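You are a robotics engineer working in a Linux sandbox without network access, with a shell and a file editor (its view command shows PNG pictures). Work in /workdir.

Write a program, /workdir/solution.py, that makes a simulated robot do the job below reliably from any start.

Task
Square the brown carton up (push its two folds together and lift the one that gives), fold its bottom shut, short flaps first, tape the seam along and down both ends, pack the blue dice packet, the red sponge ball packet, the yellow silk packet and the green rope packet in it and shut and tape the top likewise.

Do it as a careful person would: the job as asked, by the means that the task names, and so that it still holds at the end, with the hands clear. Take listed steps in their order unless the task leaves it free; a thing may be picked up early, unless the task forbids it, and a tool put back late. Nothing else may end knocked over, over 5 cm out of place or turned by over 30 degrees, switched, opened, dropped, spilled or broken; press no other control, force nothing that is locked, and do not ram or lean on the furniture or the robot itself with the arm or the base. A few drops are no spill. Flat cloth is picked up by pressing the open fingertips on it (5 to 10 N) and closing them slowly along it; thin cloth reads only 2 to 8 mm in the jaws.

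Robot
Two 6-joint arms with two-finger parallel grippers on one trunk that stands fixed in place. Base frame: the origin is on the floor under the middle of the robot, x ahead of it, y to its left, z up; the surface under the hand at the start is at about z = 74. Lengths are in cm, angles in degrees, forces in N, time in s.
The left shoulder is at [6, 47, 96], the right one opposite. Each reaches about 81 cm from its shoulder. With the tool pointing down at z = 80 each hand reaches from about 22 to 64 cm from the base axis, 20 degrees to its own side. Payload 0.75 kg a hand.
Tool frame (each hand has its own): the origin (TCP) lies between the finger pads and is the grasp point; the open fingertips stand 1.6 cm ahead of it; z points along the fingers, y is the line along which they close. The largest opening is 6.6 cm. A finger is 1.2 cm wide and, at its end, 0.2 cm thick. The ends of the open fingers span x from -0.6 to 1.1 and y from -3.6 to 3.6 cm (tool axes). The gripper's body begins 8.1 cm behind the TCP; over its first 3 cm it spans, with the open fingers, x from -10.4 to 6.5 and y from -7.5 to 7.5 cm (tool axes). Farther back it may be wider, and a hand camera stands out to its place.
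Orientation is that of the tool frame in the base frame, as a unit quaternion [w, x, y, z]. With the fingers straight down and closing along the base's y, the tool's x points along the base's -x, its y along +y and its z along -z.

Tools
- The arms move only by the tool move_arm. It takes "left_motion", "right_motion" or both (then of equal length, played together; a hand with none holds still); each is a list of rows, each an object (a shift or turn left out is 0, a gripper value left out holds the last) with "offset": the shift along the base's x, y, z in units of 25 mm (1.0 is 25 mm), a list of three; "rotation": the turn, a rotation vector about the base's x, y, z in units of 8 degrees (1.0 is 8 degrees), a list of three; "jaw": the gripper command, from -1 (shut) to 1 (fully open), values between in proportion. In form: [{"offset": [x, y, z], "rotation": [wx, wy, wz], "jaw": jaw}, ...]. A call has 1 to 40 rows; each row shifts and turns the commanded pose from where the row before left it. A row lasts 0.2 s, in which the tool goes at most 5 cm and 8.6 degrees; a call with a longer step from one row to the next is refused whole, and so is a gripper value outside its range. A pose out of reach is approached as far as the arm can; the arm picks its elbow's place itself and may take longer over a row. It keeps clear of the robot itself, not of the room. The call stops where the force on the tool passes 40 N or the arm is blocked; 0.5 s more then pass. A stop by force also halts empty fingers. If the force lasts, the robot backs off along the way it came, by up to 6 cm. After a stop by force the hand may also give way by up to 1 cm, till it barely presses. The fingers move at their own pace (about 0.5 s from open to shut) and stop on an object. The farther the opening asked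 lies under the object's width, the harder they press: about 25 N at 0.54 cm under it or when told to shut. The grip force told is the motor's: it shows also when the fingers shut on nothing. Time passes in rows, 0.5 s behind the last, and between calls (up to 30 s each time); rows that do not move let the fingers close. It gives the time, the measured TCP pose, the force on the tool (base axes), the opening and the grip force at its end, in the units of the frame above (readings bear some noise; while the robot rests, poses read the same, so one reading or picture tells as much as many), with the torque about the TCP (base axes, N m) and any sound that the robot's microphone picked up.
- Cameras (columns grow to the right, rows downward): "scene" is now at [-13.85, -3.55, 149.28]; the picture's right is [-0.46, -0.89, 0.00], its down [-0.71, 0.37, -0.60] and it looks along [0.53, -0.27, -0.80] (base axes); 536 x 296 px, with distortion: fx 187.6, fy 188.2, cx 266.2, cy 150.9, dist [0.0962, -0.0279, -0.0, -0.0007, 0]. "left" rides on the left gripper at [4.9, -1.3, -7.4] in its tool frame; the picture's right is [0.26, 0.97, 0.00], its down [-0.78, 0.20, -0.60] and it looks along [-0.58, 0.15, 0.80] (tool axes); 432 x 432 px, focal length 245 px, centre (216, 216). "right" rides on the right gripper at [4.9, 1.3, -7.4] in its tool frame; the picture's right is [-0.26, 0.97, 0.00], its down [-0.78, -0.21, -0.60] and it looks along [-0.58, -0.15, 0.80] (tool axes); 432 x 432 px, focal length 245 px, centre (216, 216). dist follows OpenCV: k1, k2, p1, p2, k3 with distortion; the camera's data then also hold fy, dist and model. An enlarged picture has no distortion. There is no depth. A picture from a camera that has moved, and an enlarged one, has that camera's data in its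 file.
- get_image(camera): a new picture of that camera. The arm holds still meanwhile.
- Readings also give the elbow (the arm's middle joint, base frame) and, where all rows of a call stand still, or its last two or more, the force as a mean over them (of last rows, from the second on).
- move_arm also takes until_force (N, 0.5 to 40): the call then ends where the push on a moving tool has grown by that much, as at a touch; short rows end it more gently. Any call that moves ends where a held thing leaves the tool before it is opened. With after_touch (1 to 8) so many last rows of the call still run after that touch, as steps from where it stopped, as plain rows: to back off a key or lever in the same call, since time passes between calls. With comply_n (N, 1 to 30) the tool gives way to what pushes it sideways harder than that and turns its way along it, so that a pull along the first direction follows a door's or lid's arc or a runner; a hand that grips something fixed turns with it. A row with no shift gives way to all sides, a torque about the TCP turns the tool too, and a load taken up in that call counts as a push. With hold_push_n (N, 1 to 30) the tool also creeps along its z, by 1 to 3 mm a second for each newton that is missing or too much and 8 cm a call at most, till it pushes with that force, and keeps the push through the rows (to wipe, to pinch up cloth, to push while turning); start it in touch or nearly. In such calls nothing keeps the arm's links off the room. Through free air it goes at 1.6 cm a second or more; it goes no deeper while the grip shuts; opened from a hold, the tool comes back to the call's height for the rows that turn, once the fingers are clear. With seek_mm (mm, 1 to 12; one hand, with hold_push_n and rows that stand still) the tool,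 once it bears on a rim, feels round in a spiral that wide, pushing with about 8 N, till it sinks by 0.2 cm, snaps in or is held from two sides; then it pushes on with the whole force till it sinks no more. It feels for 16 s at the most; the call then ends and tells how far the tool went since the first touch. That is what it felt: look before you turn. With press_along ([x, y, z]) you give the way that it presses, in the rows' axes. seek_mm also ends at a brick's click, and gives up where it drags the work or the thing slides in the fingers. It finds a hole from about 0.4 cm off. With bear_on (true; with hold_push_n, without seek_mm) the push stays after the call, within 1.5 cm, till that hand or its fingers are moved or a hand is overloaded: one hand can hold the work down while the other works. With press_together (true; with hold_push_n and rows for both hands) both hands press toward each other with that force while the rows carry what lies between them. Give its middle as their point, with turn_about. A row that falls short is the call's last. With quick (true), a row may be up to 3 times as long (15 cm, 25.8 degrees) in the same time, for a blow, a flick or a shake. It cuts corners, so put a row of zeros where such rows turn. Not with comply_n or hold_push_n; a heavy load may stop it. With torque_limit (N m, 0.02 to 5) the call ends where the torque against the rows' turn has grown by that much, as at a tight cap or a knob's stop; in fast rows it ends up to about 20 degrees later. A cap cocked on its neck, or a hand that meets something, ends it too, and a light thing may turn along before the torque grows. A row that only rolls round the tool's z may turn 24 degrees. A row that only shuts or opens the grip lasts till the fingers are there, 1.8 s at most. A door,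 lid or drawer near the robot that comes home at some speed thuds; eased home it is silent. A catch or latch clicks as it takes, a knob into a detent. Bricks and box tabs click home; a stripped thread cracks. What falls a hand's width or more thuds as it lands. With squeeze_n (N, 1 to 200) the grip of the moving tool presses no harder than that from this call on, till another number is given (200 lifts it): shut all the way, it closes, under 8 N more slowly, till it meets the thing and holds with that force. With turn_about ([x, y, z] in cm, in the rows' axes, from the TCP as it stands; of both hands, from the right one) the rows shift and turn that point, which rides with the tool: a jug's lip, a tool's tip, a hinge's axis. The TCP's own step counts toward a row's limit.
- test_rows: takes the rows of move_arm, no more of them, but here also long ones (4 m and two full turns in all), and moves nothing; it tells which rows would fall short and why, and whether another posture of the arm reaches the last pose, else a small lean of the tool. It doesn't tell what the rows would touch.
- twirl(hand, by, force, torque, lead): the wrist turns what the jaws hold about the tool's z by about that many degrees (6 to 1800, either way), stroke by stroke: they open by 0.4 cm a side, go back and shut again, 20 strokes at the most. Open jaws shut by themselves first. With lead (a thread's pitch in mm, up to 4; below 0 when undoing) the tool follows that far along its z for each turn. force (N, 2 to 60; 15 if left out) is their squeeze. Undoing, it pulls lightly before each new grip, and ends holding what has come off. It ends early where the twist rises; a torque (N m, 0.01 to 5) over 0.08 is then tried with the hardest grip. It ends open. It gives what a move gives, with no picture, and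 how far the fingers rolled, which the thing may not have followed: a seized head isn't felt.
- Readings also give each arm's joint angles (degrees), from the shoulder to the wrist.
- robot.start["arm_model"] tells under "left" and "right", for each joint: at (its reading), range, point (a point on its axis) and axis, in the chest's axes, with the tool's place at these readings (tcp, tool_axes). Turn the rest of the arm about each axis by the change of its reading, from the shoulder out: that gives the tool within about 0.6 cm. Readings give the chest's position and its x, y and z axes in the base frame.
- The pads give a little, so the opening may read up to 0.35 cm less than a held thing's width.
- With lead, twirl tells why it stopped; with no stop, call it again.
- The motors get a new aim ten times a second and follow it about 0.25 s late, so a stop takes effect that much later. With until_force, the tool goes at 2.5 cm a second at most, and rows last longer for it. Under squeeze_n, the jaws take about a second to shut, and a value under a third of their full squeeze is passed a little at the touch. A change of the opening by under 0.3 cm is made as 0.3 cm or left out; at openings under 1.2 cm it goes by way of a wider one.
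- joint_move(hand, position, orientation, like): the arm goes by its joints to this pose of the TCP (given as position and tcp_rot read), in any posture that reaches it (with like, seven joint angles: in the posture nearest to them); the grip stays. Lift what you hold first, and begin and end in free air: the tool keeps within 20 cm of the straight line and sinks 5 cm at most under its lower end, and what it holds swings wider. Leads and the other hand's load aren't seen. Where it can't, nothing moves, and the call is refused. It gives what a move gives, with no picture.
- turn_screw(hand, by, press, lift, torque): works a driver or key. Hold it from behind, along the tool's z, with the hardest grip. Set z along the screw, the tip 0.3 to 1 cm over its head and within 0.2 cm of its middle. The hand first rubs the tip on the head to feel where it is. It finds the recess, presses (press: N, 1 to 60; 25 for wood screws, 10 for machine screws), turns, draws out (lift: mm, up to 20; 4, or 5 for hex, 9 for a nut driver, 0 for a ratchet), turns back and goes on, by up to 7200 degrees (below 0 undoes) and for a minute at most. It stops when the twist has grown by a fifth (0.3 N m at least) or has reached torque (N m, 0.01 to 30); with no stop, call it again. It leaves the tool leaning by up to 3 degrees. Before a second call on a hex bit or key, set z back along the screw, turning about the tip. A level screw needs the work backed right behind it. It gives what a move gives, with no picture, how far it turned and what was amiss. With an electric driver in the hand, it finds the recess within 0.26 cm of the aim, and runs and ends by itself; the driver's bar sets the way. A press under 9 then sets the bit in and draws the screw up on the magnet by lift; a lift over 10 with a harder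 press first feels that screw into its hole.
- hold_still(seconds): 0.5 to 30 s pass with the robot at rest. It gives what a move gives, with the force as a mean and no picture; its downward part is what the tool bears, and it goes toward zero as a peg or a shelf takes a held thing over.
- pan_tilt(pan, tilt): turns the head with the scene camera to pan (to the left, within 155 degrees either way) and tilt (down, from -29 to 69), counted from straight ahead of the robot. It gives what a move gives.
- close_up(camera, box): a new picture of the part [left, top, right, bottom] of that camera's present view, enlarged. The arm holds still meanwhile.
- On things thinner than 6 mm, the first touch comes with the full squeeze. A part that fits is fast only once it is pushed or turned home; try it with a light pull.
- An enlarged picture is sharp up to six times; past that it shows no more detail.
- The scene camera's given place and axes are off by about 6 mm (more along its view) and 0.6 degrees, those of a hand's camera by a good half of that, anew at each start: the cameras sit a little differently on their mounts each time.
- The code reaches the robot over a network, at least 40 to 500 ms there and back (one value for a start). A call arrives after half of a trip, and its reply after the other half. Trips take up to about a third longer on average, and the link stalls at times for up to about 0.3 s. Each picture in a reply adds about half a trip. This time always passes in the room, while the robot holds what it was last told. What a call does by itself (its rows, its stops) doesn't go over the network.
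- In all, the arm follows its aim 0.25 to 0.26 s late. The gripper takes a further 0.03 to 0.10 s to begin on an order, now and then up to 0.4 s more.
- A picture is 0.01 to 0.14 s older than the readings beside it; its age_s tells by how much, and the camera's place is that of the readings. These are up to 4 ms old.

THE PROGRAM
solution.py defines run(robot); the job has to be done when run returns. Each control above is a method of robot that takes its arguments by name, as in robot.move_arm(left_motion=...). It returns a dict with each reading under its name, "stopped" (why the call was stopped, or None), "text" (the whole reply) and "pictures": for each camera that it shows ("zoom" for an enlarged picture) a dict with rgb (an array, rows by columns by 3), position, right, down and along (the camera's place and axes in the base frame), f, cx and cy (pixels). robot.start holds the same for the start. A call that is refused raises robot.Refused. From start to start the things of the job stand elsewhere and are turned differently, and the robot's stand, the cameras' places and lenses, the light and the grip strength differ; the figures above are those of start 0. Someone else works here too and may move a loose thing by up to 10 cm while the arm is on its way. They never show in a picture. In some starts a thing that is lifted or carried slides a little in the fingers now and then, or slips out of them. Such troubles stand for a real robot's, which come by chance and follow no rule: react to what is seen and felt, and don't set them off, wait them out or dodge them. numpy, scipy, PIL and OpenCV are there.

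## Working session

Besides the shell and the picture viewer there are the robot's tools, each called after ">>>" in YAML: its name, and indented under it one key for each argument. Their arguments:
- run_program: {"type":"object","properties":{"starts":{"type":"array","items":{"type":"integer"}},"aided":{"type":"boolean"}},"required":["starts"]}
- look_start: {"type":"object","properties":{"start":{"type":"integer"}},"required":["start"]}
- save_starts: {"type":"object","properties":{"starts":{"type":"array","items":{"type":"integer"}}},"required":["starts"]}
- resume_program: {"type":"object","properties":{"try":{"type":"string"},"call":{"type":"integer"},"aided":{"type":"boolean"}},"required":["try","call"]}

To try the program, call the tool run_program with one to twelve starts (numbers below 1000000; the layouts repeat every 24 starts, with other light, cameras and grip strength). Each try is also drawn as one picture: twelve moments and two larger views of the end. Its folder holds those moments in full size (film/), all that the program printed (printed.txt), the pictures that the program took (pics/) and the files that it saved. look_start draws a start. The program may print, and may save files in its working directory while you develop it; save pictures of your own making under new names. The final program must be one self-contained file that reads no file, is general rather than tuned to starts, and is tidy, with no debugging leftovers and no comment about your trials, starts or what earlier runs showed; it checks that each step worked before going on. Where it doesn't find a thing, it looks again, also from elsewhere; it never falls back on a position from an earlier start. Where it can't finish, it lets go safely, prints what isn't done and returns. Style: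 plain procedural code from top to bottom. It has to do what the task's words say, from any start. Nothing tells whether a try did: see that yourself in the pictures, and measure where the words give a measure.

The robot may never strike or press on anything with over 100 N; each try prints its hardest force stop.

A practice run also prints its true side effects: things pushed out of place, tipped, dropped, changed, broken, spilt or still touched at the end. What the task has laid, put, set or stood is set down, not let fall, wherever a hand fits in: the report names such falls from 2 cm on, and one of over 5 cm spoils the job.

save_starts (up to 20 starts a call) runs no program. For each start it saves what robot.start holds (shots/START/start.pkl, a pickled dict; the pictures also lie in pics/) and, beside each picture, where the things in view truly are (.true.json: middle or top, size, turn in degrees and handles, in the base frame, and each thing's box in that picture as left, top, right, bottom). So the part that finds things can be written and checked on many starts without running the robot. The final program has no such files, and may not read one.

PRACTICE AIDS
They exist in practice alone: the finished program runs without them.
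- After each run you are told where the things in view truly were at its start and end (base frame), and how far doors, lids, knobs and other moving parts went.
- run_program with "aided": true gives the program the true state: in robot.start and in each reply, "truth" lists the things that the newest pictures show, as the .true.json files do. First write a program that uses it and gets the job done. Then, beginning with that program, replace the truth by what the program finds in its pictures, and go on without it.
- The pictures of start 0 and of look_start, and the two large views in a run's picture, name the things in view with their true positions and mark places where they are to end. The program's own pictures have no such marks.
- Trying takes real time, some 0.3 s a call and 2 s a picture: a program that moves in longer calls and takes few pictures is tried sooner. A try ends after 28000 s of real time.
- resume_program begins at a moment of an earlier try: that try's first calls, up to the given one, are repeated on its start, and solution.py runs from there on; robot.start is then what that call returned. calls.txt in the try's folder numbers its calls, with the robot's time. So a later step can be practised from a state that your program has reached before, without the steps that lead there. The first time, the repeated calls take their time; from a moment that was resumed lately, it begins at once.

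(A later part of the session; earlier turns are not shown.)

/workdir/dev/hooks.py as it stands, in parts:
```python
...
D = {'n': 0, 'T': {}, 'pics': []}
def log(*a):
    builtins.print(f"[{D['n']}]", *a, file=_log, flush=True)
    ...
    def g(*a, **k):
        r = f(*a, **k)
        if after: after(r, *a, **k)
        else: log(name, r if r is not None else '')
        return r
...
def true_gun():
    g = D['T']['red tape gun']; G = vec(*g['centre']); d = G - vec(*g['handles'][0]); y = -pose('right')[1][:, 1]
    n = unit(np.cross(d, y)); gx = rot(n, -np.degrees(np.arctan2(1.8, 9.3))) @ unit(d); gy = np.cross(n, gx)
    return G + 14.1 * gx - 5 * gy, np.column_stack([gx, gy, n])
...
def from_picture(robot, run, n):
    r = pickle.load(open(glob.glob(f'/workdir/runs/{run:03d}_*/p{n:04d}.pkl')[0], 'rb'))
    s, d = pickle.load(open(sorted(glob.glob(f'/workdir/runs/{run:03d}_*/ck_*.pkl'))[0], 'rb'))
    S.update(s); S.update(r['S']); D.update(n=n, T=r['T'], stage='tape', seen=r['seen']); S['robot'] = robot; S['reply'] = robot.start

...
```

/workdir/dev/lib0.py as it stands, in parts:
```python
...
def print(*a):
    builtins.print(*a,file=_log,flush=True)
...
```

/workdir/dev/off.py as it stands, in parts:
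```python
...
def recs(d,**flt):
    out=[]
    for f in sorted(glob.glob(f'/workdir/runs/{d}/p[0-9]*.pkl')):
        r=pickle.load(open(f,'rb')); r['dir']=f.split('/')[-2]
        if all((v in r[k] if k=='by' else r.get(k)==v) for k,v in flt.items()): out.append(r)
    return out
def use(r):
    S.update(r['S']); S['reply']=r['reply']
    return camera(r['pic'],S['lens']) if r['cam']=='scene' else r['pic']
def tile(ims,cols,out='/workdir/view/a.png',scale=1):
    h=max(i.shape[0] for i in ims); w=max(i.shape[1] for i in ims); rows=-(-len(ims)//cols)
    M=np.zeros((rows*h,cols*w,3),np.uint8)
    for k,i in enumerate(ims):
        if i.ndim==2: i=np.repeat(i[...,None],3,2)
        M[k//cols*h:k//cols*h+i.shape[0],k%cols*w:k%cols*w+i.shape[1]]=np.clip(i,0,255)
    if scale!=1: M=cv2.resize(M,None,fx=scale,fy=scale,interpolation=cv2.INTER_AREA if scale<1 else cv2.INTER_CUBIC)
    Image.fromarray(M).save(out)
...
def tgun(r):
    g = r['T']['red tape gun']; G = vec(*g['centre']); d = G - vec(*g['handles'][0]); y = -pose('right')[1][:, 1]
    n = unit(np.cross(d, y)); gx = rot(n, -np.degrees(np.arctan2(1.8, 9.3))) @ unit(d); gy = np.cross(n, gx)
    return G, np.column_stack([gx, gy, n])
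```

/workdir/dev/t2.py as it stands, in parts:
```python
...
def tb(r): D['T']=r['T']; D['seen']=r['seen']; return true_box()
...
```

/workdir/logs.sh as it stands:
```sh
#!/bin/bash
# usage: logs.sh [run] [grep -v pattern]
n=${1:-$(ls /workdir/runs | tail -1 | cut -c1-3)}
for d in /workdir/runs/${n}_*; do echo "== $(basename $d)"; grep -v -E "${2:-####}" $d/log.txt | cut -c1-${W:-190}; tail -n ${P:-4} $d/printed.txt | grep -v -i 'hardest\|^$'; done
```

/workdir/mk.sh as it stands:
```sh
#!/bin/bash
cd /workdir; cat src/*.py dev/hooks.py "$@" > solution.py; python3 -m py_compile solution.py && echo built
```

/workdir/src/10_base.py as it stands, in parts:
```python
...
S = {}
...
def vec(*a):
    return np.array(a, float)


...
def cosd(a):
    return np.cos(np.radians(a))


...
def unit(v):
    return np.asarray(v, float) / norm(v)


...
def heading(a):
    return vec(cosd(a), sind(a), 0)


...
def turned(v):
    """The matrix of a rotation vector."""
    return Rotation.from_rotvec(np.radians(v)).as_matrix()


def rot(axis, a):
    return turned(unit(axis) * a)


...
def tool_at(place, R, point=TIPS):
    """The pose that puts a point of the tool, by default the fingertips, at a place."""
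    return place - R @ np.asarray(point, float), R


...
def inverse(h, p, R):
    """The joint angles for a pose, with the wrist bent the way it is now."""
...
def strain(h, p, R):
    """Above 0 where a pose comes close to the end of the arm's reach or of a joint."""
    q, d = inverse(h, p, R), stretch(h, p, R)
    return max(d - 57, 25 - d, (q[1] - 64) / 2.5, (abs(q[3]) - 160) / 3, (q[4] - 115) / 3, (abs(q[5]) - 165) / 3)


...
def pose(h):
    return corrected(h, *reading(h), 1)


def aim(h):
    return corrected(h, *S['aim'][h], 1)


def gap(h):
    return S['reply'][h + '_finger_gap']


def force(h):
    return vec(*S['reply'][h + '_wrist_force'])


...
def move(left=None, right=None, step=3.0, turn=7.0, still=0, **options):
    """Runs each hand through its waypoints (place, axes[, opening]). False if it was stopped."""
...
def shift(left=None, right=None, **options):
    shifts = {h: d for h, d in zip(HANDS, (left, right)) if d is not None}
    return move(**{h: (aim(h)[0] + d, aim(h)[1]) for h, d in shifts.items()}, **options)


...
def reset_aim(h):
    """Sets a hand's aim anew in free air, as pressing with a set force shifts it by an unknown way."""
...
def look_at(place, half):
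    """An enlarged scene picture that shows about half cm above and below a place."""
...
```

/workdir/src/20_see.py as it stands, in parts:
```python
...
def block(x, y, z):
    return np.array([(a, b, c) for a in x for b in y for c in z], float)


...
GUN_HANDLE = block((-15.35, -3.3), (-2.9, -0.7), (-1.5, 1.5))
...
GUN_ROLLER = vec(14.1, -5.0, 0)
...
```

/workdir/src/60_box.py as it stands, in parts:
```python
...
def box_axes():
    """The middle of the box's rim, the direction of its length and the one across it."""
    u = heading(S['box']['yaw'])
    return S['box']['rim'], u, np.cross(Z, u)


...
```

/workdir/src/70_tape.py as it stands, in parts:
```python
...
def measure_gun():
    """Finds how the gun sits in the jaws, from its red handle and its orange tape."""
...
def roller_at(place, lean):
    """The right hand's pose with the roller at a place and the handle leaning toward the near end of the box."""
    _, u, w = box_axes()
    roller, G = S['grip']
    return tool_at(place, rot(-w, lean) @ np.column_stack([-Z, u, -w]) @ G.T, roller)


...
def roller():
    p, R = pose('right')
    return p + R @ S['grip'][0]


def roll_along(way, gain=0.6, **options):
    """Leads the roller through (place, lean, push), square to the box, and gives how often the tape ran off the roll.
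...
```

```bash
cd /workdir && grep -A28 'near' runs/080_start4/log.txt | grep -v '  A ' | cut -c1-170 | head -34; python3 - <<'E'
import sys; sys.path.insert(0,'dev')
from off import *
for d,lo,hi in (('080*',400,440),('087*',985,1015)):
  for r in recs(d):
    if not lo<r['n']<hi: continue
    use(r); rim,u,w=box_axes(); B=np.column_stack([u,w,Z]); G,A=tgun(r); c=G+A@GUN_ROLLER
    print(d,r['n'],(c-rim)@B,'lean %.0f'%np.degrees(np.arctan2(A[:,0]@u,-A[2,0])),'tool lean %.0f'%np.degrees(np.arctan2(-pose('right')[1][2,1],-pose('right')[1][:,1]@u)),'gap',gap('right'),r['T']['red tape gun']['tilt'],r['reply']['right_finger_force'])
E
```

```text
[407] near  t=680.2 | l p[41.8 -7.8 94. ] e[ 0.7 -0.5  2.2] a2.1 F[ 1.5 -0.5 11.4] g0.0 | r p[ 27.4  -7.3 113. ] e[ 0.7  0.2 -2.7] a1.4 F[6.7 7.3 5.3] g1.96
[410]   roll [-12.6   0.    1.5] 18 est [-13.7  -0.5   0.3] lag [-0.4  0.   3.4] F [ 2 11  0] true [-13.1   0.    0.6] box [38.3, -21.2, 86.6] -14.0 90
[412]   roll [-13.6  -0.    1.4] 24 est [-14.2  -0.1   1. ] lag [-0.1  0.1  3.6] F [ 2  8 -3] true [-13.6   0.6   1.3] box [38.3, -21.2, 86.6] -14.0 90
[414]   roll [-14.1  -0.    1. ] 32 est [-14.3   0.1   1.5] lag [ 0.  -0.   3.3] F [1 0 0] true [-13.8   0.6   1.9] box [38.3, -21.2, 86.6] -14.0 90
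[416]   roll [-14.3   0.    0.3] 41 est [-14.6  -0.1   0.4] lag [0.2 0.1 3.3] F [1 0 2] true [-14.2   0.7   0.9] box [38.3, -21.2, 86.6] -14.0 90
[418]   roll [-14.3   0.   -0.5] 50 est [-14.2  -0.1  -0.6] lag [0.2 0.1 3.3] F [ 0 -1  1] true [-14.1   0.7  -0.3] box [38.3, -21.2, 86.6] -14.0 90
[420]   roll [-13.4   0.   -1.2] 55 est [-13.3  -0.   -1.2] lag [-0.1  0.1  3.3] F [1 0 3] true [-13.2   0.7  -0.8] box [38.3, -21.2, 86.6] -14.0 90
[422]   roll [-13.4   0.   -1.7] 57 est [-12.8  -0.   -1.7] lag [-0.1  0.1  3.3] F [0 2 2] true [-12.8   0.8  -1.5] box [38.3, -21.2, 86.6] -14.0 90
[424]   roll [-13.4   0.   -2.3] 58 est [-12.6  -0.   -2.6] lag [0.1 0.1 3.5] F [-1  0  2] true [-12.9   0.9  -2.7] box [38.3, -21.2, 86.6] -14.0 90
[424] over  t=698.5 | l p[41.8 -7.8 94. ] e[ 0.7 -0.4  2.2] a2.2 F[ 0.6 -0.4 10.7] g0.0 | r p[ 14.4  -4.  102.8] e[-0.3 -0.  -2.9] a2.4 F[-1.4  0.5  1.5] g1.94
[427]   roll [-13.4   0.   -3.2] 58 est [-12.6   0.   -3.4] lag [0.4 0.1 3.6] F [-3  0  3] true [-12.9   1.   -3.5] box [38.3, -21.2, 86.6] -14.0 90
[428]   >> heard: rip
[429]   roll [-13.4   0.   -4.1] 58 est [-12.1   0.1  -4. ] lag [0.4 0.1 3.5] F [-1  0  3] true [-12.9   0.7  -4.6] box [38.3, -21.2, 86.6] -14.0 90
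[431]   roll [-13.4   0.   -5. ] 58 est [-12.1   0.1  -5. ] lag [0.3 0.  3.5] F [-3  0  2] true [-12.9   0.8  -5.7] box [38.3, -21.2, 86.6] -14.0 90
[433]   roll [-13.4   0.   -6. ] 58 est [-12.1   0.1  -6.1] lag [ 0.2 -0.   3.6] F [-1  1  3] true [-12.9   0.6  -6.7] box [38.3, -21.2, 86.6] -14.0 90
[433] down  t=705.2 | l p[41.9 -7.7 94. ] e[ 0.7 -0.4  2.1] a2.2 F[-0.9 -0.1 10.6] g0.0 | r p[14.9 -4.  99.3] e[-0.2  0.1 -3. ] a2.4 F[-0.8  1.7  2.6] g1.94
[436] snap  t=711.5 | l p[41.9 -7.7 94. ] e[ 0.7 -0.4  2.1] a2.2 F[-0.7  0.8 10.2] g0.0 | r p[ 10.3 -10.8 104.8] e[ 0.2  0.3 -3.4] a1.3 F[-2.4 10.7 -6.1] g1.94
[438]   >> heard: snap
[442] taped  t=724.2 | l p[ 27.8  49.7 104.8] e[ 0.8 -0.3  0.8] a1.5 F[8.5 1.2 3.4] g6.6 | r p[  8.4 -18.8 112.9] e[ 0.3  0.  -3.3] a0.8 F[-0.3  3.2 -6.8] g1.94
[443] #### ck back t=724.2
[448] laid  t=749.0 | l p[ 27.6  49.8 104.7] e[ 0.6 -0.2  0.7] a1.4 F[1.9 0.8 2.7] g6.6 | r p[ 41.2 -54.1  76. ] e[0. 0. 0.] a0.0 F[ 0.3 -0.1  4. ] g1.92
[455] box [ 40.  -13.8  91.6] -14 [97.8 98.1 89.8 90.6] skew -0 tilt 90 z 89.2
[455] #### ck end t=762.6
080* 401 [-1.66  0.53  1.64] lean 19 tool lean 18 gap 1.96 88 32.4
080* 403 [-5.25  0.52  1.64] lean 18 tool lean 17 gap 1.96 88 32.8
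080* 405 [-8.87  0.52  1.54] lean 18 tool lean 18 gap 1.96 88 33.0
080* 407 [-10.64   0.56   1.54] lean 18 tool lean 18 gap 1.96 88 32.4
080* 408 [-10.64   0.56   1.54] lean 18 tool lean 18 gap 1.96 88 32.4
080* 410 [-13.09   0.01   0.64] lean 20 tool lean 19 gap 1.96 87 33.2
080* 412 [-13.58   0.6    1.31] lean 25 tool lean 24 gap 1.96 87 32.7
080* 414 [-13.83   0.63   1.88] lean 33 tool lean 32 gap 1.96 87 32.8
080* 416 [-14.25   0.72   0.87] lean 42 tool lean 41 gap 1.96 87 32.9
080* 418 [-14.09   0.73  -0.26] lean 50 tool lean 50 gap 1.96 87 32.5
080* 420 [-13.18   0.73  -0.82] lean 55 tool lean 55 gap 1.96 87 33.7
080* 422 [-12.76   0.8   -1.48] lean 57 tool lean 57 gap 1.94 87 32.8
080* 424 [-12.93   0.85  -2.69] lean 56 tool lean 57 gap 1.94 87 33.4
080* 425 [-12.93   0.85  -2.69] lean 56 tool lean 57 gap 1.94 87 33.4
080* 427 [-12.95   0.98  -3.5 ] lean 56 tool lean 57 gap 1.94 87 33.1
080* 429 [-12.95   0.75  -4.63] lean 54 tool lean 57 gap 1.94 87 32.7
080* 431 [-12.92   0.85  -5.67] lean 54 tool lean 57 gap 1.94 87 32.4
080* 433 [-12.87   0.62  -6.67] lean 54 tool lean 57 gap 1.94 87 33.5
080* 434 [-12.76   0.62  -6.59] lean 54 tool lean 57 gap 1.94 87 33.5
080* 437 [-15.23  -7.15  -0.52] lean 55 tool lean 58 gap 1.94 87 33.4
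087* 986 [-11.9   -0.07   0.77] lean 12 tool lean 10 gap 2.05 89 33.5
087* 987 [-12.14  -0.15   0.69] lean 12 tool lean 10 gap 2.05 89 33.5
087* 989 [-12.88   0.01   0.69] lean 15 tool lean 14 gap 2.05 88 33.0
087* 991 [-13.66   0.22   1.06] lean 22 tool lean 20 gap 2.05 88 33.0
087* 993 [-14.08   0.57   1.41] lean 30 tool lean 28 gap 2.05 89 33.6
087* 995 [-14.26   0.37  -0.04] lean 39 tool lean 37 gap 2.05 87 33.1
087* 997 [-14.05   0.04  -1.16] lean 48 tool lean 47 gap 2.05 86 32.9
087* 999 [-13.19   0.24  -1.91] lean 52 tool lean 51 gap 2.05 86 32.9
087* 1001 [-12.75   0.43  -2.61] lean 53 tool lean 53 gap 2.06 86 33.7
087* 1003 [-12.83   0.06  -4.25] lean 49 tool lean 54 gap 2.06 87 32.4
087* 1004 [-12.83   0.06  -4.25] lean 49 tool lean 54 gap 2.06 87 32.4
087* 1006 [-12.78   0.33  -5.36] lean 49 tool lean 54 gap 2.06 87 33.4
087* 1008 [-12.76   0.17  -6.15] lean 49 tool lean 54 gap 2.06 87 32.9
087* 1010 [-12.73   0.04  -7.15] lean 49 tool lean 54 gap 2.06 87 33.3
087* 1012 [-12.8   -0.02  -7.89] lean 48 tool lean 54 gap 2.06 87 32.9
087* 1013 [-12.8   -0.02  -7.89] lean 48 tool lean 54 gap 2.06 87 32.9
```

```bash
cd /workdir && python3 - <<'E'
import sys; sys.path.insert(0,'dev')
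from off import *
r=[r for r in recs('095*') if r['n']==951][0]; use(r); rim,u,w=box_axes()
body=np.vstack([block((-10.4,6.5),(-7.5,7.5),(-8.1,-11.1))])
for L in (58,63,66,70):
    p,R=roller_at(rim-u*12.6-Z*5.6,L); P=p+body@R.T; k=P[:,2].argsort()[:3]
    h=p+R@(S['grip'][0]+(GUN_HANDLE-GUN_ROLLER)@S['grip'][1].T).T[:,:].T.T if 0 else p+(S['grip'][0]+(GUN_HANDLE-GUN_ROLLER)@S['grip'][1].T)@R.T
    print(L,p,strain('right',p,R).round(1),inverse('right',p,R).round(),'low',P[k].round(1).tolist(),'handle',h[:,2].min().round(1),'wrist',p-R[:,2]*20)
print(R)
E
ls start0/pics; ls runs/095_start4/film | head -20
```

```text
000_left.json
000_left.png
000_right.json
000_right.png
000_scene.json
000_scene.png
00_1567s.png
01_1567s.png
02_1567s.png
03_1649s.png
04_1649s.png
05_1649s.png
06_1649s.png
07_1649s.png
08_1649s.png
09_1714s.png
10_1714s.png
11_1714s.pngTraceback (most recent call last):
  File "<stdin>", line 8, in <module>
AttributeError: 'float' object has no attribute 'round'
```

```bash
cd /workdir && python3 - <<'E'
import sys; sys.path.insert(0,'dev')
from off import *
r=[r for r in recs('095*') if r['n']==951][0]; use(r); rim,u,w=box_axes()
body=np.vstack([block((-10.4,6.5),(-7.5,7.5),(-8.1,-11.1))])
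for L in (58,63,66,70):
    p,R=roller_at(rim-u*12.6-Z*5.6,L); P=p+body@R.T; k=P[:,2].argsort()[:3]
    h=p+(S['grip'][0]+(GUN_HANDLE-GUN_ROLLER)@S['grip'][1].T)@R.T
    print(L,p,round(strain('right',p,R),1),inverse('right',p,R).round(),'low',P[k].round(1).tolist(),'handle',h[:,2].min().round(1),'wrist',p-R[:,2]*20)
print(R)
E
```

```text
58 [12.65 -4.99 92.04] -7.0 [104.  15. 127. -93.  58.  76.] low [[5.1, -13.6, 86.3], [2.9, -15.3, 87.5], [-1.5, 0.1, 93.6]] handle 89.7 wrist [ -1.92 -16.21  99.92]
63 [11.59 -4.69 90.65] -7.8 [107.  20. 126. -94.  63.  77.] low [[4.5, -13.4, 84.5], [2.2, -15.1, 85.6], [-2.7, 0.4, 90.9]] handle 88.5 wrist [ -3.6  -15.73  97.55]
66 [11.01 -4.52 89.78] -8.2 [108.  23. 125. -94.  66.  77.] low [[4.2, -13.4, 83.4], [1.9, -15.0, 84.4], [-3.3, 0.6, 89.3]] handle 87.7 wrist [ -4.51 -15.47  96.06]
70 [10.3  -4.32 88.56] -9.0 [110.  27. 123. -94.  69.  77.] low [[4.0, -13.3, 82.0], [1.6, -14.9, 82.8], [-3.9, 0.8, 87.0]] handle 86.6 wrist [ -5.61 -15.15  94.  ]
[[ 0.47 -0.39  0.8 ]
 [-0.83  0.11  0.54]
 [-0.3  -0.91 -0.27]]
```

View /workdir/runs/095_start4/film/05_1649s.png

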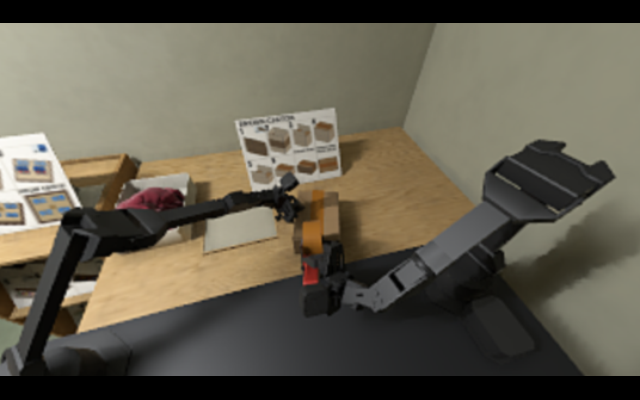

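```bash
cd /workdir && cat > dev/x1.py <<'E'
def run(robot):
    from_picture(robot,95,951); D['dbg']=0
    measure_gun()
    rim,u,w=box_axes(); D['at']=rim; B=np.column_stack([u,w,Z])
    at=lambda a,h: rim+u*a+Z*h
    shift(right=Z*3); reset_aim('right'); S['lag']=vec(0,0,2.5)
    roll_along([(at(-5,6),20,0),(at(-14,6),40,0),(at(-15,3),58,0)])
    for L,push in ((63,0),(63,0.7),(63,1.4),(63,2.2),(63,3.0),(58,0.7),(58,1.4),(54,0.7)):
        roll_along([(at(-15,z),L,0) for z in (2,0,-1)])
        roll_along([(at(-12.65,-1.2),L,k) for k in (-1,push/2+0.01,push+0.01)]); s=''
        for z in (-2.6,-4.1,-5.6):
            n=roll_along([(at(-12.65, z), L, push+0.01)]); look_at(at(-18,6),18); g=D['T']['red tape gun']; c,G=true_gun()
            s+=f" | {n} {(c-rim)@B} e{((roller()-rim)@B)[:2]} l{np.degrees(np.arctan2(G[:,0]@u,-G[2,0])):.0f} t{g['tilt']}"
        log(L,push,s,D['T']['brown carton']['centre'],gap('right'))
        S['lag']-=u*(S['lag']@u)
        roll_along([(at(-16,-4),L,0),(at(-18,2),L,0),(at(-18,7),L,0)],gain=0)
E
./mk.sh dev/x1.py
```

```text
built
```

>>> resume_program:
  try: "095_start4"
  call: 951
  aided: true

```text
start 4: the program ran to its end; ended at 1828 s after 126 calls; force stops 0; side effects: post carton back top is still touched; post gun is still touched; picture: runs/096_start4/film.png
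truly, at the start (base frame, cm): blue dice packet middle [50.9, 4.5, 76.0], turned 3.0 degrees; brown carton inside top [34.7, -18.7, 81.8], turned -8.0 degrees; red sponge ball packet middle [45.3, 11.0, 76.5], turned -2.0 degrees; yellow silk packet middle [50.3, 17.6, 75.8], turned 2.0 degrees; green rope packet middle [46.2, 23.8, 76.3], turned -3.0 degrees; brown carton left bottom flap middle [30.7, -22.3, 74.8], turned to 0.0 degrees (shut 90.0, open 0.0); brown carton front bottom flap middle [34.1, -23.1, 74.2], turned to 0.0 degrees (shut 90.0, open 0.0); brown carton left wall middle [31.8, -13.9, 74.8], turned to 2.0 degrees (shut 90.0, open 0.0); brown carton back bottom flap middle [49.0, -25.1, 75.1], turned to 0.0 degrees (shut 90.0, open 0.0); brown carton back wall middle [50.2, -16.3, 75.1], turned to 178.0 degrees (shut 90.0, open 0.0); brown carton left top flap middle [33.0, -5.4, 74.8], turned to 0.0 degrees (shut 90.0, open 0.0); brown carton front top flap middle [36.5, -5.5, 74.2], turned to 0.0 degrees (shut 90.0, open 0.0); brown carton back top flap middle [51.3, -7.5, 75.1], turned to 0.0 degrees (shut 90.0, open 0.0); red tape gun middle [44.4, -43.8, 76.9], turned 17.0 degrees; stock tray middle [48.3, 14.0, 74.6], turned 0.0 degrees; carton leaflet middle [74.7, -12.8, 87.3], turned -89.0 degrees
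truly, at the end (base frame, cm): brown carton middle [36.2, -22.3, 79.2], turned 163.0 degrees; brown carton back top flap middle [39.5, -11.2, 84.3], turned to 90.3 degrees (shut 90.0, open 0.0); brown carton back wall middle [40.6, -7.5, 79.2], turned to 90.3 degrees (shut 90.0, open 0.0); brown carton left top flap middle [45.5, -17.0, 83.9], turned to 90.1 degrees (shut 90.0, open 0.0); red tape gun middle [12.6, -7.4, 101.5], turned -21.0 degrees; brown carton front top flap middle [37.3, -18.6, 84.4], turned to 88.8 degrees (shut 90.0, open 0.0); brown carton right top flap middle [31.3, -12.8, 83.9], turned to 90.0 degrees (shut 90.0, open 0.0); brown carton left bottom flap middle [45.5, -17.0, 74.5], turned to 89.7 degrees (shut 90.0, open 0.0); brown carton right wall middle [27.7, -11.7, 79.2], turned to 89.7 degrees (shut 90.0, open 0.0); stock tray middle [48.5, 13.8, 74.6], turned 1.0 degrees; carton leaflet middle [74.7, -12.8, 87.3], turned -89.0 degrees
truly, parts that move: brown carton left bottom flap turns from 90 (shut) to 0 (open) degrees: 0 at the start, 0 to 89.7 on the way, 89.7 at the end; brown carton front bottom flap turns from 90 (shut) to 0 (open) degrees: 0 at the start, 0 to 0 on the way, 0 at the end; brown carton left wall turns from 90 (shut) to 0 (open) degrees: 2 at the start, 2 to 89.7 on the way, 89.7 at the end; brown carton back bottom flap turns from 90 (shut) to 0 (open) degrees: 0 at the start, 0 to 0 on the way, 0 at the end; brown carton back wall turns from 90 (shut) to 0 (open) degrees: 178 at the start, 90.3 to 178 on the way, 90.3 at the end; brown carton left top flap turns from 90 (shut) to 0 (open) degrees: 0 at the start, 0 to 91.4 on the way, 90.1 at the end; brown carton front top flap turns from 90 (shut) to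 0 (open) degrees: 0 at the start, 0 to 90.5 on the way, 88.8 at the end; brown carton back top flap turns from 90 (shut) to 0 (open) degrees: 0 at the start, 0 to 90.5 on the way, 90.3 at the end
```

```bash
cd /workdir && W=250 ./logs.sh "" NONE
```

```text
== 096_start4
[952] seat [42.  -0.4 -1.2 -3.8] 56 true tilt 90 est 89.4
[955]   >> heard: snap
[969] 63 0  | 0 [-13.5   0.5  -2.9] e[-12.7   0.2] l59 t86 | 0 [-13.4   0.6  -4.3] e[-12.6   0.2] l60 t86 | 0 [-13.5   0.6  -6.5] e[-12.5   0.1] l59 t86 [36.2, -22.3, 79.2] 2.05
[984] 63 0.7  | 0 [-13.2   0.6  -3.2] e[-12.1   0.1] l58 t87 | 0 [-13.2   0.4  -5. ] e[-12.    0.1] l58 t86 | 0 [-13.2   0.5  -6.7] e[-12.    0.2] l58 t86 [36.2, -22.3, 79.2] 2.05
[999] 63 1.4  | 0 [-13.3   0.6  -4.2] e[-11.4   0.3] l54 t87 | 0 [-13.3   0.5  -6. ] e[-11.3   0.2] l54 t87 | 0 [-13.2   0.5  -7.4] e[-11.3   0.2] l55 t87 [36.2, -22.3, 79.2] 2.06
[1014] 63 2.2  | 0 [-13.    0.4  -4.3] e[-10.9   0.4] l53 t89 | 0 [-13.2   0.2  -6.4] e[-10.8   0.2] l52 t88 | 0 [-13.2   0.1  -8. ] e[-10.8   0.1] l52 t88 [36.2, -22.3, 79.2] 2.08
[1026]   >> heard: snap, rip
[1029] 63 3.0  | 1 [-13.1   0.   -4.8] e[-10.6   0.7] l51 t92 | 1 [-13.1  -0.5  -6.6] e[-10.6   0.6] l51 t91 | 0 [-13.1  -0.7  -8.2] e[-10.5   0.3] l51 t90 [36.2, -22.3, 79.2] 2.06
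[1031]   >> heard: snap
[1044] 58 0.7  | 0 [-14.2  -1.1  -3.9] e[-12.    0.3] l50 t92 | 0 [-14.2  -1.6  -5.9] e[-12.    0.2] l50 t91 | 0 [-14.2  -1.3  -7.2] e[-11.9   0.1] l50 t91 [36.2, -22.3, 79.2] 1.98
[1059] 58 1.4  | 0 [-13.4  -1.4  -4. ] e[-11.1   0.2] l50 t92 | 0 [-13.4  -1.6  -5.9] e[-11.1  -0. ] l50 t91 | 0 [-13.5  -1.7  -7.5] e[-11.2   0.1] l50 t91 [36.2, -22.3, 79.2] 1.98
[1074] 54 0.7  | 0 [-14.3  -1.2  -3.6] e[-11.9   0.2] l46 t91 | 0 [-14.1  -1.4  -5.6] e[-11.9   0.1] l46 t91 | 0 [-14.3  -1.4  -7.4] e[-11.9   0.1] l46 t91 [36.2, -22.3, 79.2] 1.98
```

```bash
cd /workdir && python3 - <<'E'
import sys; sys.path.insert(0,'dev')
from off import *
ims=[]
for d,n in (('095*',988),('096*',969),('096*',1014),('096*',1029)):
    r=[r for r in recs(d) if r['n']==n][0]; cam=use(r); ims.append(cv2.resize(cam['rgb'][:,130:410],None,fx=1.7,fy=1.7,interpolation=cv2.INTER_CUBIC))
tile(ims,4)
E
```

```text
(no output)
```

View /workdir/view/a.png

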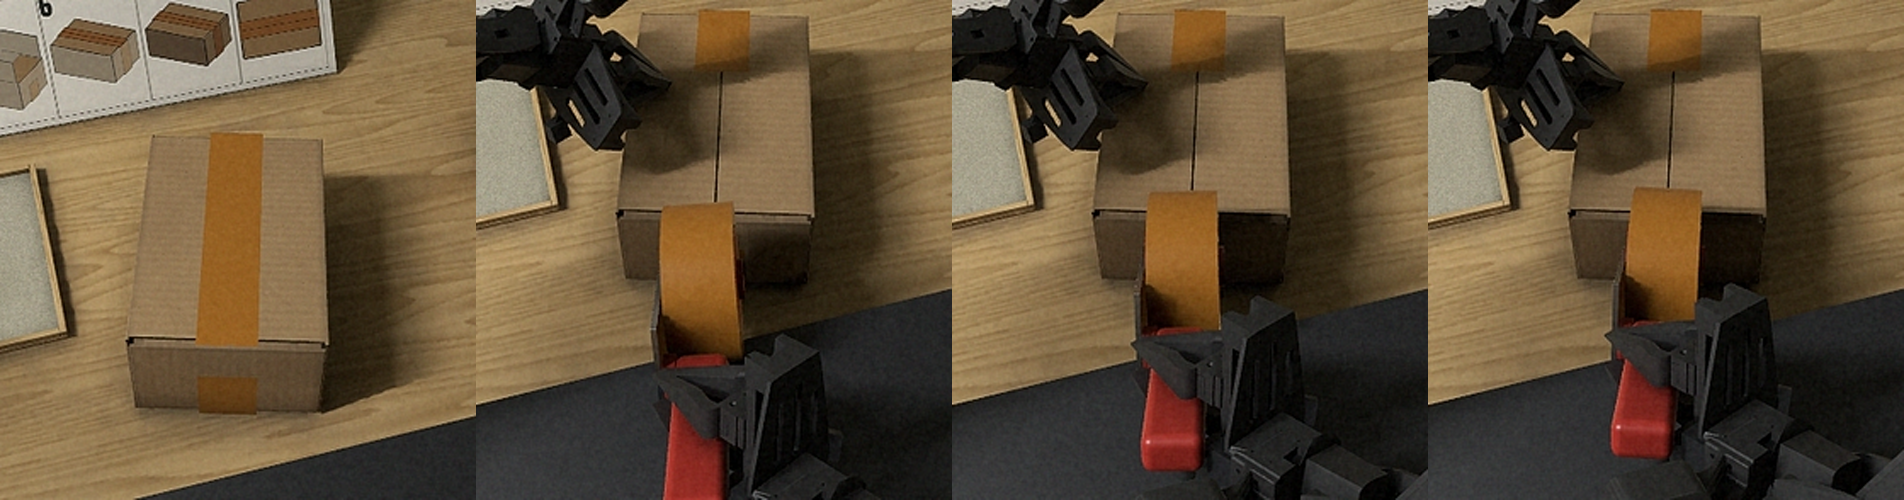

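```bash
cd /workdir && cat > dev/x1.py <<'E'
def run(robot):
    from_picture(robot,95,951); D['dbg']=0
    rim,u,w=box_axes(); D['at']=rim; B=np.column_stack([u,w,Z]); press = {'hold_push_n': 5, 'press_along': [0, 0, -1]}
    at=lambda a,h: rim+u*a+Z*h
    for i,(L,push) in enumerate(((63,0.3),(63,0.9),(63,1.5),(63,2.1))):
        measure_gun()
        n=roll_along([(at(x, 1.6), 15, 0) for x in np.linspace(2.6, -10.4, 6)[3*(i>0):]], **press)
        S['lag'][2] = aim('right')[0][2] + (aim('right')[1] @ S['grip'][0] - roller())[2]
        n2=roll_along([(at(x, z), lean, 0) for x, z, lean in ((-11.8, 1.5, 18), (-12.8, 1.4, 24), (-13.3, 1, 33), (-13.5, 0.5, 43), (-13.5, 0, 53),(-13.3,-0.3,L))])
        s=f'{n} {n2}'
        for z in (-0.8,-1.8,-3,-4.2,-5.4):
            n=roll_along([(at(-12.65, z), L, push*(0.5 if z>-1 else 1))]); look_at(at(-18,6),18); g=D['T']['red tape gun']; c,G=true_gun()
            s+=f" | {n} {(c-rim)@B} l{np.degrees(np.arctan2(G[:,0]@u,-G[2,0])):.0f} t{g['tilt']}"
        log(L,push,s,gap('right'))
        shift(right=-u * 3, step=0.7); shift(right=Z * 6 - w * 8, step=0.7); shift(right=Z * 8 - w * 8, step=1)
        D['tag']='res'; look_at(rim,14); D['tag']=None
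        move(right=roller_at(at(-5,6),15),step=2,turn=5); reset_aim('right'); S['lag']=vec(0,0,2)
        roll_along([(at(-5,z),15,0) for z in (5,3.5,2.3)])
E
./mk.sh dev/x1.py
```

```text
built
```

>>> resume_program:
  try: "095_start4"
  call: 951
  aided: true

```text
start 4: the program ran to its end; ended at 1807 s after 119 calls; force stops 0; side effects: post carton back top is still touched; post gun is still touched; picture: runs/097_start4/film.png
truly, at the start (base frame, cm): blue dice packet middle [50.9, 4.5, 76.0], turned 3.0 degrees; brown carton inside top [34.7, -18.7, 81.8], turned -8.0 degrees; red sponge ball packet middle [45.3, 11.0, 76.5], turned -2.0 degrees; yellow silk packet middle [50.3, 17.6, 75.8], turned 2.0 degrees; green rope packet middle [46.2, 23.8, 76.3], turned -3.0 degrees; brown carton left bottom flap middle [30.7, -22.3, 74.8], turned to 0.0 degrees (shut 90.0, open 0.0); brown carton front bottom flap middle [34.1, -23.1, 74.2], turned to 0.0 degrees (shut 90.0, open 0.0); brown carton left wall middle [31.8, -13.9, 74.8], turned to 2.0 degrees (shut 90.0, open 0.0); brown carton back bottom flap middle [49.0, -25.1, 75.1], turned to 0.0 degrees (shut 90.0, open 0.0); brown carton back wall middle [50.2, -16.3, 75.1], turned to 178.0 degrees (shut 90.0, open 0.0); brown carton left top flap middle [33.0, -5.4, 74.8], turned to 0.0 degrees (shut 90.0, open 0.0); brown carton front top flap middle [36.5, -5.5, 74.2], turned to 0.0 degrees (shut 90.0, open 0.0); brown carton back top flap middle [51.3, -7.5, 75.1], turned to 0.0 degrees (shut 90.0, open 0.0); red tape gun middle [44.4, -43.8, 76.9], turned 17.0 degrees; stock tray middle [48.3, 14.0, 74.6], turned 0.0 degrees; carton leaflet middle [74.7, -12.8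, 87.3], turned -89.0 degrees
truly, at the end (base frame, cm): brown carton middle [36.3, -22.3, 79.2], turned 164.0 degrees; brown carton back top flap middle [39.5, -11.2, 84.3], turned to 90.3 degrees (shut 90.0, open 0.0); brown carton back wall middle [40.6, -7.6, 79.2], turned to 90.3 degrees (shut 90.0, open 0.0); brown carton left top flap middle [45.5, -17.0, 83.9], turned to 90.1 degrees (shut 90.0, open 0.0); red tape gun middle [34.4, -14.4, 101.3], turned -46.0 degrees; brown carton front top flap middle [37.4, -18.7, 84.3], turned to 89.9 degrees (shut 90.0, open 0.0); brown carton right top flap middle [31.4, -12.8, 83.9], turned to 90.0 degrees (shut 90.0, open 0.0); brown carton left wall middle [49.2, -18.1, 79.2], turned to 89.7 degrees (shut 90.0, open 0.0); brown carton right wall middle [27.7, -11.8, 79.2], turned to 89.7 degrees (shut 90.0, open 0.0); stock tray middle [48.5, 13.8, 74.6], turned 1.0 degrees; carton leaflet middle [74.7, -12.8, 87.3], turned -89.0 degrees
truly, parts that move: brown carton left bottom flap turns from 90 (shut) to 0 (open) degrees: 0 at the start, 0 to 89.7 on the way, 89.7 at the end; brown carton front bottom flap turns from 90 (shut) to 0 (open) degrees: 0 at the start, 0 to 0 on the way, 0 at the end; brown carton left wall turns from 90 (shut) to 0 (open) degrees: 2 at the start, 2 to 89.7 on the way, 89.7 at the end; brown carton back bottom flap turns from 90 (shut) to 0 (open) degrees: 0 at the start, 0 to 0 on the way, 0 at the end; brown carton back wall turns from 90 (shut) to 0 (open) degrees: 178 at the start, 90.3 to 178 on the way, 90.3 at the end; brown carton left top flap turns from 90 (shut) to 0 (open) degrees: 0 at the start, 0 to 91.4 on the way, 90.1 at the end; brown carton front top flap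 turns from 90 (shut) to 0 (open) degrees: 0 at the start, 0 to 90.4 on the way, 89.9 at the end; brown carton back top flap turns from 90 (shut) to 0 (open) degrees: 0 at the start, 0 to 90.4 on the way, 90.3 at the end
```

```bash
cd /workdir && W=250 ./logs.sh "" NONE; python3 - <<'E'
import sys; sys.path.insert(0,'dev')
from off import *
tile([use(r)['rgb'][:,100:430] for r in recs('097*',tag='res')],4)
E
```

```text
== 097_start4
[952] seat [41.9 -0.4 -1.2 -3.8] 57 true tilt 90 est 89.5
[974] 63 0.3 6 0 | 0 [-13.6   0.6  -1.4] l60 t86 | 0 [-13.3   0.9  -2.4] l60 t86 | 0 [-13.1   0.7  -3.6] l60 t86 | 0 [-13.2   0.6  -5. ] l60 t85 | 0 [-13.1   0.3  -6.4] l60 t85 2.05
[977]   >> heard: snap
[984] seat [42.  -0.4 -1.2 -2.4] 50 true tilt 90 est 89.2
[1003] 63 0.9 3 0 | 0 [-13.2   0.4  -1.3] l60 t85 | 0 [-13.3   0.4  -3.1] l57 t86 | 0 [-13.3   0.7  -4.4] l57 t86 | 0 [-13.2   0.3  -5.6] l57 t86 | 0 [-13.2   0.3  -6.9] l57 t86 2.06
[1006]   >> heard: snap
[1013] seat [42.1  0.  -1.3 -1.4] 50 true tilt 90 est 89.7
[1031]   >> heard: snap, rip
[1032] 63 1.5 3 0 | 0 [-13.3   0.3  -2.3] l57 t86 | 0 [-13.1   0.1  -3.7] l56 t87 | 0 [-13.2   0.1  -5.2] l54 t87 | 0 [-13.1   0.1  -6.4] l54 t87 | 1 [-13.1  -0.9  -7.5] l55 t88 2.02
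[1034]   >> heard: snap
[1042] seat [40.  -0.1 -1.1 -0.4] 50 true tilt 88 est 88.2
[1058]   >> heard: snap, rip
[1061] 63 2.1 3 0 | 0 [-13.1  -0.5  -2.4] l58 t89 | 1 [-13.1  -0.1  -3.4] l56 t91 | 1 [-13.1  -0.2  -4.9] l55 t90 | 1 [-13.1  -1.   -6.2] l53 t91 | 1 [-13.4  -2.9  -7.6] l52 t92 2.06
[1063]   >> heard: snap
```

View /workdir/view/a.png

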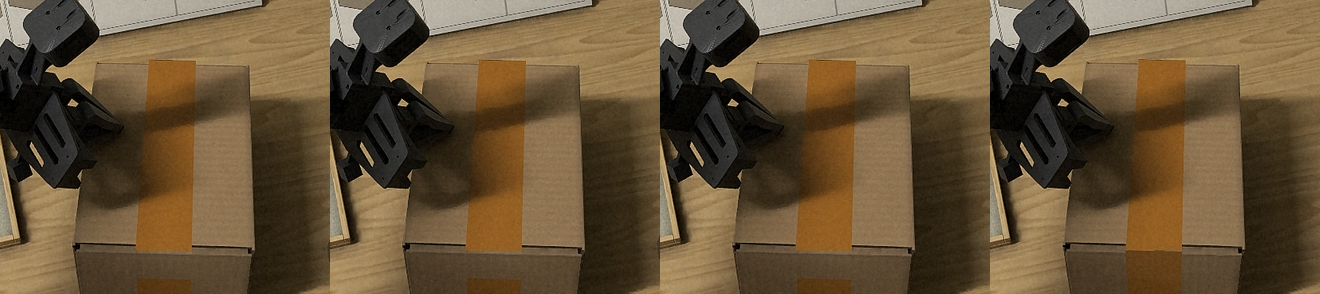

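```bash
cd /workdir && cat >> dev/off.py <<'E'

def tgun2(r):
    g = r['T']['red tape gun']; G = vec(*g['centre']); d = unit(G - vec(*g['handles'][0])); n0 = tgun(r)[1][:, 2]
    n = min((rot(d, a) @ n0 for a in np.arange(-25, 25, 0.25)), key=lambda n: abs(n[2] - cosd(g['tilt'])))
    gx = rot(n, -np.degrees(np.arctan2(1.8, 9.3))) @ d
    return G, np.column_stack([gx, np.cross(n, gx), n])
E
python3 - <<'E'
import sys; sys.path.insert(0,'dev')
from t2 import *
for d,lo,hi in (('080*',423,434),('096*',962,1030),('097*',966,1062)):
  for r in recs(d):
    if not lo<r['n']<hi or 'measure_gun' in r['by'] or r['tag']: continue
    use(r); t=tb(r); rim=t['rim']; u=heading(t['yaw']); w=np.cross(Z,u); B=np.column_stack([u,w,Z]); G,A=tgun2(r); c=G+A@GUN_ROLLER; G1,A1=tgun(r)
    print(d,r['n'],((c-rim)@B).round(1),'old w %.1f'%((G1+A1@GUN_ROLLER-rim)@w),'roll w %.1f'%((G+A@vec(3.5,.75,0)-rim)@w),'lean %.0f'%np.degrees(np.arctan2(A[:,0]@u,-A[2,0])),'tilt',r['T']['red tape gun']['tilt'],'yaw %.0f'%np.degrees(np.arcsin(A[:,2]@u)),'Fu %.0f'%(force('right')@u))
E
```

```text
080* 424 [-12.8   1.   -2.7] old w 1.5 roll w 1.4 lean 56 tilt 87 yaw 1 Fu -1
080* 425 [-12.8   1.   -2.7] old w 1.5 roll w 1.4 lean 56 tilt 87 yaw 1 Fu -1
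080* 427 [-12.8   1.1  -3.5] old w 1.7 roll w 1.4 lean 56 tilt 87 yaw 2 Fu -3
080* 429 [-12.8   0.9  -4.6] old w 1.4 roll w 1.3 lean 54 tilt 87 yaw 1 Fu -1
080* 431 [-12.8   0.9  -5.7] old w 1.5 roll w 1.4 lean 54 tilt 87 yaw 1 Fu -3
080* 433 [-12.7   0.7  -6.7] old w 1.3 roll w 1.2 lean 54 tilt 87 yaw 1 Fu -1
096* 965 [-13.1  -0.   -2.9] old w 0.8 roll w 0.2 lean 59 tilt 86 yaw 4 Fu -2
096* 967 [-13.    0.1  -4.3] old w 0.9 roll w 0.3 lean 60 tilt 86 yaw 4 Fu -2
096* 969 [-13.    0.1  -6.5] old w 0.8 roll w 0.4 lean 59 tilt 86 yaw 4 Fu -0
096* 980 [-12.7   0.1  -3.2] old w 0.9 roll w 0.2 lean 58 tilt 87 yaw 4 Fu -2
096* 982 [-12.7  -0.   -5. ] old w 0.7 roll w 0.2 lean 58 tilt 86 yaw 4 Fu -1
096* 984 [-12.8   0.   -6.7] old w 0.7 roll w 0.3 lean 58 tilt 86 yaw 4 Fu -3
096* 995 [-12.8   0.2  -4.2] old w 0.8 roll w 0.3 lean 54 tilt 87 yaw 4 Fu -1
096* 997 [-12.9   0.1  -6. ] old w 0.8 roll w 0.3 lean 54 tilt 87 yaw 4 Fu -1
096* 999 [-12.7   0.2  -7.4] old w 0.8 roll w 0.3 lean 55 tilt 87 yaw 4 Fu -1
096* 1010 [-12.6   0.3  -4.3] old w 0.7 roll w 0.2 lean 53 tilt 89 yaw 3 Fu -4
096* 1012 [-12.7  -0.   -6.4] old w 0.4 roll w 0.1 lean 52 tilt 88 yaw 3 Fu -3
096* 1014 [-12.7   0.   -8. ] old w 0.4 roll w 0.1 lean 52 tilt 88 yaw 3 Fu -3
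096* 1025 [-12.7   0.4  -4.8] old w 0.3 roll w -0.0 lean 51 tilt 92 yaw 0 Fu -7
096* 1027 [-12.7   0.   -6.6] old w -0.2 roll w -0.1 lean 51 tilt 91 yaw -1 Fu -8
096* 1029 [-12.7  -0.3  -8.2] old w -0.5 roll w -0.2 lean 51 tilt 90 yaw -1 Fu -6
097* 968 [-12.8   0.3  -2.4] old w 1.1 roll w 0.5 lean 60 tilt 86 yaw 5 Fu -2
097* 970 [-12.6   0.2  -3.6] old w 0.9 roll w 0.4 lean 60 tilt 86 yaw 4 Fu -1
097* 972 [-12.7   0.   -5. ] old w 0.9 roll w 0.4 lean 60 tilt 85 yaw 5 Fu 1
097* 974 [-12.7  -0.2  -6.3] old w 0.6 roll w 0.3 lean 60 tilt 85 yaw 4 Fu -0
097* 995 [-12.8  -0.1  -1.2] old w 0.7 roll w 0.4 lean 60 tilt 85 yaw 4 Fu -1
097* 997 [-12.8   0.   -3.1] old w 0.7 roll w 0.4 lean 57 tilt 86 yaw 3 Fu -3
097* 999 [-12.8   0.3  -4.4] old w 1.0 roll w 0.6 lean 57 tilt 86 yaw 4 Fu -2
097* 1001 [-12.7  -0.   -5.6] old w 0.6 roll w 0.4 lean 57 tilt 86 yaw 3 Fu -3
097* 1003 [-12.7  -0.   -6.9] old w 0.6 roll w 0.3 lean 57 tilt 86 yaw 3 Fu -3
097* 1024 [-12.8  -0.1  -2.3] old w 0.6 roll w 0.3 lean 57 tilt 86 yaw 3 Fu -2
097* 1026 [-12.7  -0.2  -3.7] old w 0.4 roll w 0.2 lean 56 tilt 87 yaw 2 Fu -4
097* 1028 [-12.8  -0.1  -5.2] old w 0.3 roll w 0.2 lean 54 tilt 87 yaw 2 Fu -5
097* 1030 [-12.7  -0.1  -6.4] old w 0.4 roll w 0.3 lean 54 tilt 87 yaw 2 Fu -5
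097* 1032 [-12.7  -0.7  -7.5] old w -0.6 roll w -0.2 lean 55 tilt 88 yaw -1 Fu -3
097* 1053 [-12.7  -0.3  -2.4] old w -0.2 roll w -0.1 lean 58 tilt 89 yaw 0 Fu -5
097* 1055 [-12.7   0.2  -3.4] old w 0.1 roll w -0.0 lean 56 tilt 91 yaw 0 Fu -6
097* 1057 [-12.7  -0.   -4.9] old w 0.0 roll w -0.0 lean 55 tilt 90 yaw 0 Fu -7
097* 1059 [-12.7  -0.4  -6.2] old w -0.7 roll w -0.3 lean 54 tilt 91 yaw -3 Fu -9
097* 1061 [-12.9  -1.7  -7.6] old w -2.7 roll w -1.3 lean 53 tilt 92 yaw -10 Fu -9
```

```bash
cd /workdir && cat >> dev/hooks.py <<'E'
_tg1 = true_gun
def true_gun():
    g = D['T']['red tape gun']; G = vec(*g['centre']); d = unit(G - vec(*g['handles'][0])); n0 = _tg1()[1][:, 2]
    if abs(d[2]) > 0.85: return _tg1()
    n = min((rot(d, a) @ n0 for a in np.arange(-25, 25, 0.25)), key=lambda n: abs(n[2] - cosd(g['tilt'])))
    gx = rot(n, -np.degrees(np.arctan2(1.8, 9.3))) @ d; A = np.column_stack([gx, np.cross(n, gx), n])
    return G + A @ GUN_ROLLER, A
E
cat > dev/x1.py <<'E'
_ra=roller_at
def roller_at(place,lean):
    p,R=_ra(place,lean); return tool_at(place,turned(D.get('rock',np.zeros(3)))@R,S['grip'][0])
def run(robot):
    from_picture(robot,95,951); D['dbg']=0
    measure_gun()
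    rim,u,w=box_axes(); D['at']=rim; B=np.column_stack([u,w,Z])
    at=lambda a,h: rim+u*a+Z*h
    shift(right=Z*3); reset_aim('right'); S['lag']=vec(0,0,2.5)
    roll_along([(at(-5,6),20,0),(at(-14,6),40,0),(at(-15,3),58,0)])
    L=63
    for yaw,push in ((-2,0.7),(-4,0.7),(-6,0.7),(-8,0.7),(-10,0.7),(-4,0.2),(-2,1.4),(-4,1.4),(-6,1.4),(-8,1.4)):
        D['rock']=Z*yaw+u*3
        roll_along([(at(-15,z),L,0) for z in (2,1,0)])
        roll_along([(at(-12.65,-0.3),L,k) for k in (-1,push/2+0.01,push+0.01)]); s=''
        for z in (-1.7,-3.1,-4.5):
            n=roll_along([(at(-12.65, z), L, push+0.01)]); look_at(at(-18,6),18); g=D['T']['red tape gun']; c,G=true_gun()
            s+=f" | {n} {(c-rim)@B} l{np.degrees(np.arctan2(G[:,0]@u,-G[2,0])):.0f} t{g['tilt']} y{np.degrees(np.arcsin(G[:,2]@heading(-16.5))):.1f}"
        log(yaw,push,s)
        S['lag']-=u*(S['lag']@u)
        roll_along([(at(-16,-4),L,0),(at(-18,2),L,0),(at(-18,7),L,0)],gain=0)
E
./mk.sh dev/x1.py
```

```text
built
```

>>> resume_program:
  try: "095_start4"
  call: 951
  aided: true

```text
start 4: the program ran to its end; ended at 1865 s after 156 calls; force stops 0; side effects: post carton back top is still touched; post gun is still touched; picture: runs/098_start4/film.png
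truly, at the start (base frame, cm): blue dice packet middle [50.9, 4.5, 76.0], turned 3.0 degrees; brown carton inside top [34.7, -18.7, 81.8], turned -8.0 degrees; red sponge ball packet middle [45.3, 11.0, 76.5], turned -2.0 degrees; yellow silk packet middle [50.3, 17.6, 75.8], turned 2.0 degrees; green rope packet middle [46.2, 23.8, 76.3], turned -3.0 degrees; brown carton left bottom flap middle [30.7, -22.3, 74.8], turned to 0.0 degrees (shut 90.0, open 0.0); brown carton front bottom flap middle [34.1, -23.1, 74.2], turned to 0.0 degrees (shut 90.0, open 0.0); brown carton left wall middle [31.8, -13.9, 74.8], turned to 2.0 degrees (shut 90.0, open 0.0); brown carton back bottom flap middle [49.0, -25.1, 75.1], turned to 0.0 degrees (shut 90.0, open 0.0); brown carton back wall middle [50.2, -16.3, 75.1], turned to 178.0 degrees (shut 90.0, open 0.0); brown carton left top flap middle [33.0, -5.4, 74.8], turned to 0.0 degrees (shut 90.0, open 0.0); brown carton front top flap middle [36.5, -5.5, 74.2], turned to 0.0 degrees (shut 90.0, open 0.0); brown carton back top flap middle [51.3, -7.5, 75.1], turned to 0.0 degrees (shut 90.0, open 0.0); red tape gun middle [44.4, -43.8, 76.9], turned 17.0 degrees; stock tray middle [48.3, 14.0, 74.6], turned 0.0 degrees; carton leaflet middle [74.7, -12.8, 87.3], turned -89.0 degrees
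truly, at the end (base frame, cm): brown carton middle [36.2, -22.3, 79.2], turned 163.0 degrees; brown carton back top flap middle [39.5, -11.2, 84.3], turned to 90.3 degrees (shut 90.0, open 0.0); brown carton back wall middle [40.6, -7.5, 79.2], turned to 90.3 degrees (shut 90.0, open 0.0); brown carton left top flap middle [45.5, -17.0, 83.9], turned to 90.1 degrees (shut 90.0, open 0.0); red tape gun middle [11.6, -5.4, 100.0], turned -22.0 degrees; brown carton front top flap middle [37.3, -18.6, 84.4], turned to 88.5 degrees (shut 90.0, open 0.0); brown carton right top flap middle [31.3, -12.8, 83.9], turned to 90.0 degrees (shut 90.0, open 0.0); brown carton left bottom flap middle [45.5, -17.0, 74.5], turned to 89.7 degrees (shut 90.0, open 0.0); brown carton right wall middle [27.7, -11.7, 79.2], turned to 89.7 degrees (shut 90.0, open 0.0); stock tray middle [48.5, 13.8, 74.6], turned 1.0 degrees; carton leaflet middle [74.7, -12.8, 87.3], turned -89.0 degrees
truly, parts that move: brown carton left bottom flap turns from 90 (shut) to 0 (open) degrees: 0 at the start, 0 to 89.7 on the way, 89.7 at the end; brown carton front bottom flap turns from 90 (shut) to 0 (open) degrees: 0 at the start, 0 to 0 on the way, 0 at the end; brown carton left wall turns from 90 (shut) to 0 (open) degrees: 2 at the start, 2 to 89.7 on the way, 89.7 at the end; brown carton back bottom flap turns from 90 (shut) to 0 (open) degrees: 0 at the start, 0 to 0 on the way, 0 at the end; brown carton back wall turns from 90 (shut) to 0 (open) degrees: 178 at the start, 90.3 to 178 on the way, 90.3 at the end; brown carton left top flap turns from 90 (shut) to 0 (open) degrees: 0 at the start, 0 to 91.4 on the way, 90.1 at the end; brown carton front top flap turns from 90 (shut) to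 0 (open) degrees: 0 at the start, 0 to 90.4 on the way, 88.5 at the end; brown carton back top flap turns from 90 (shut) to 0 (open) degrees: 0 at the start, 0 to 90.4 on the way, 90.3 at the end
```

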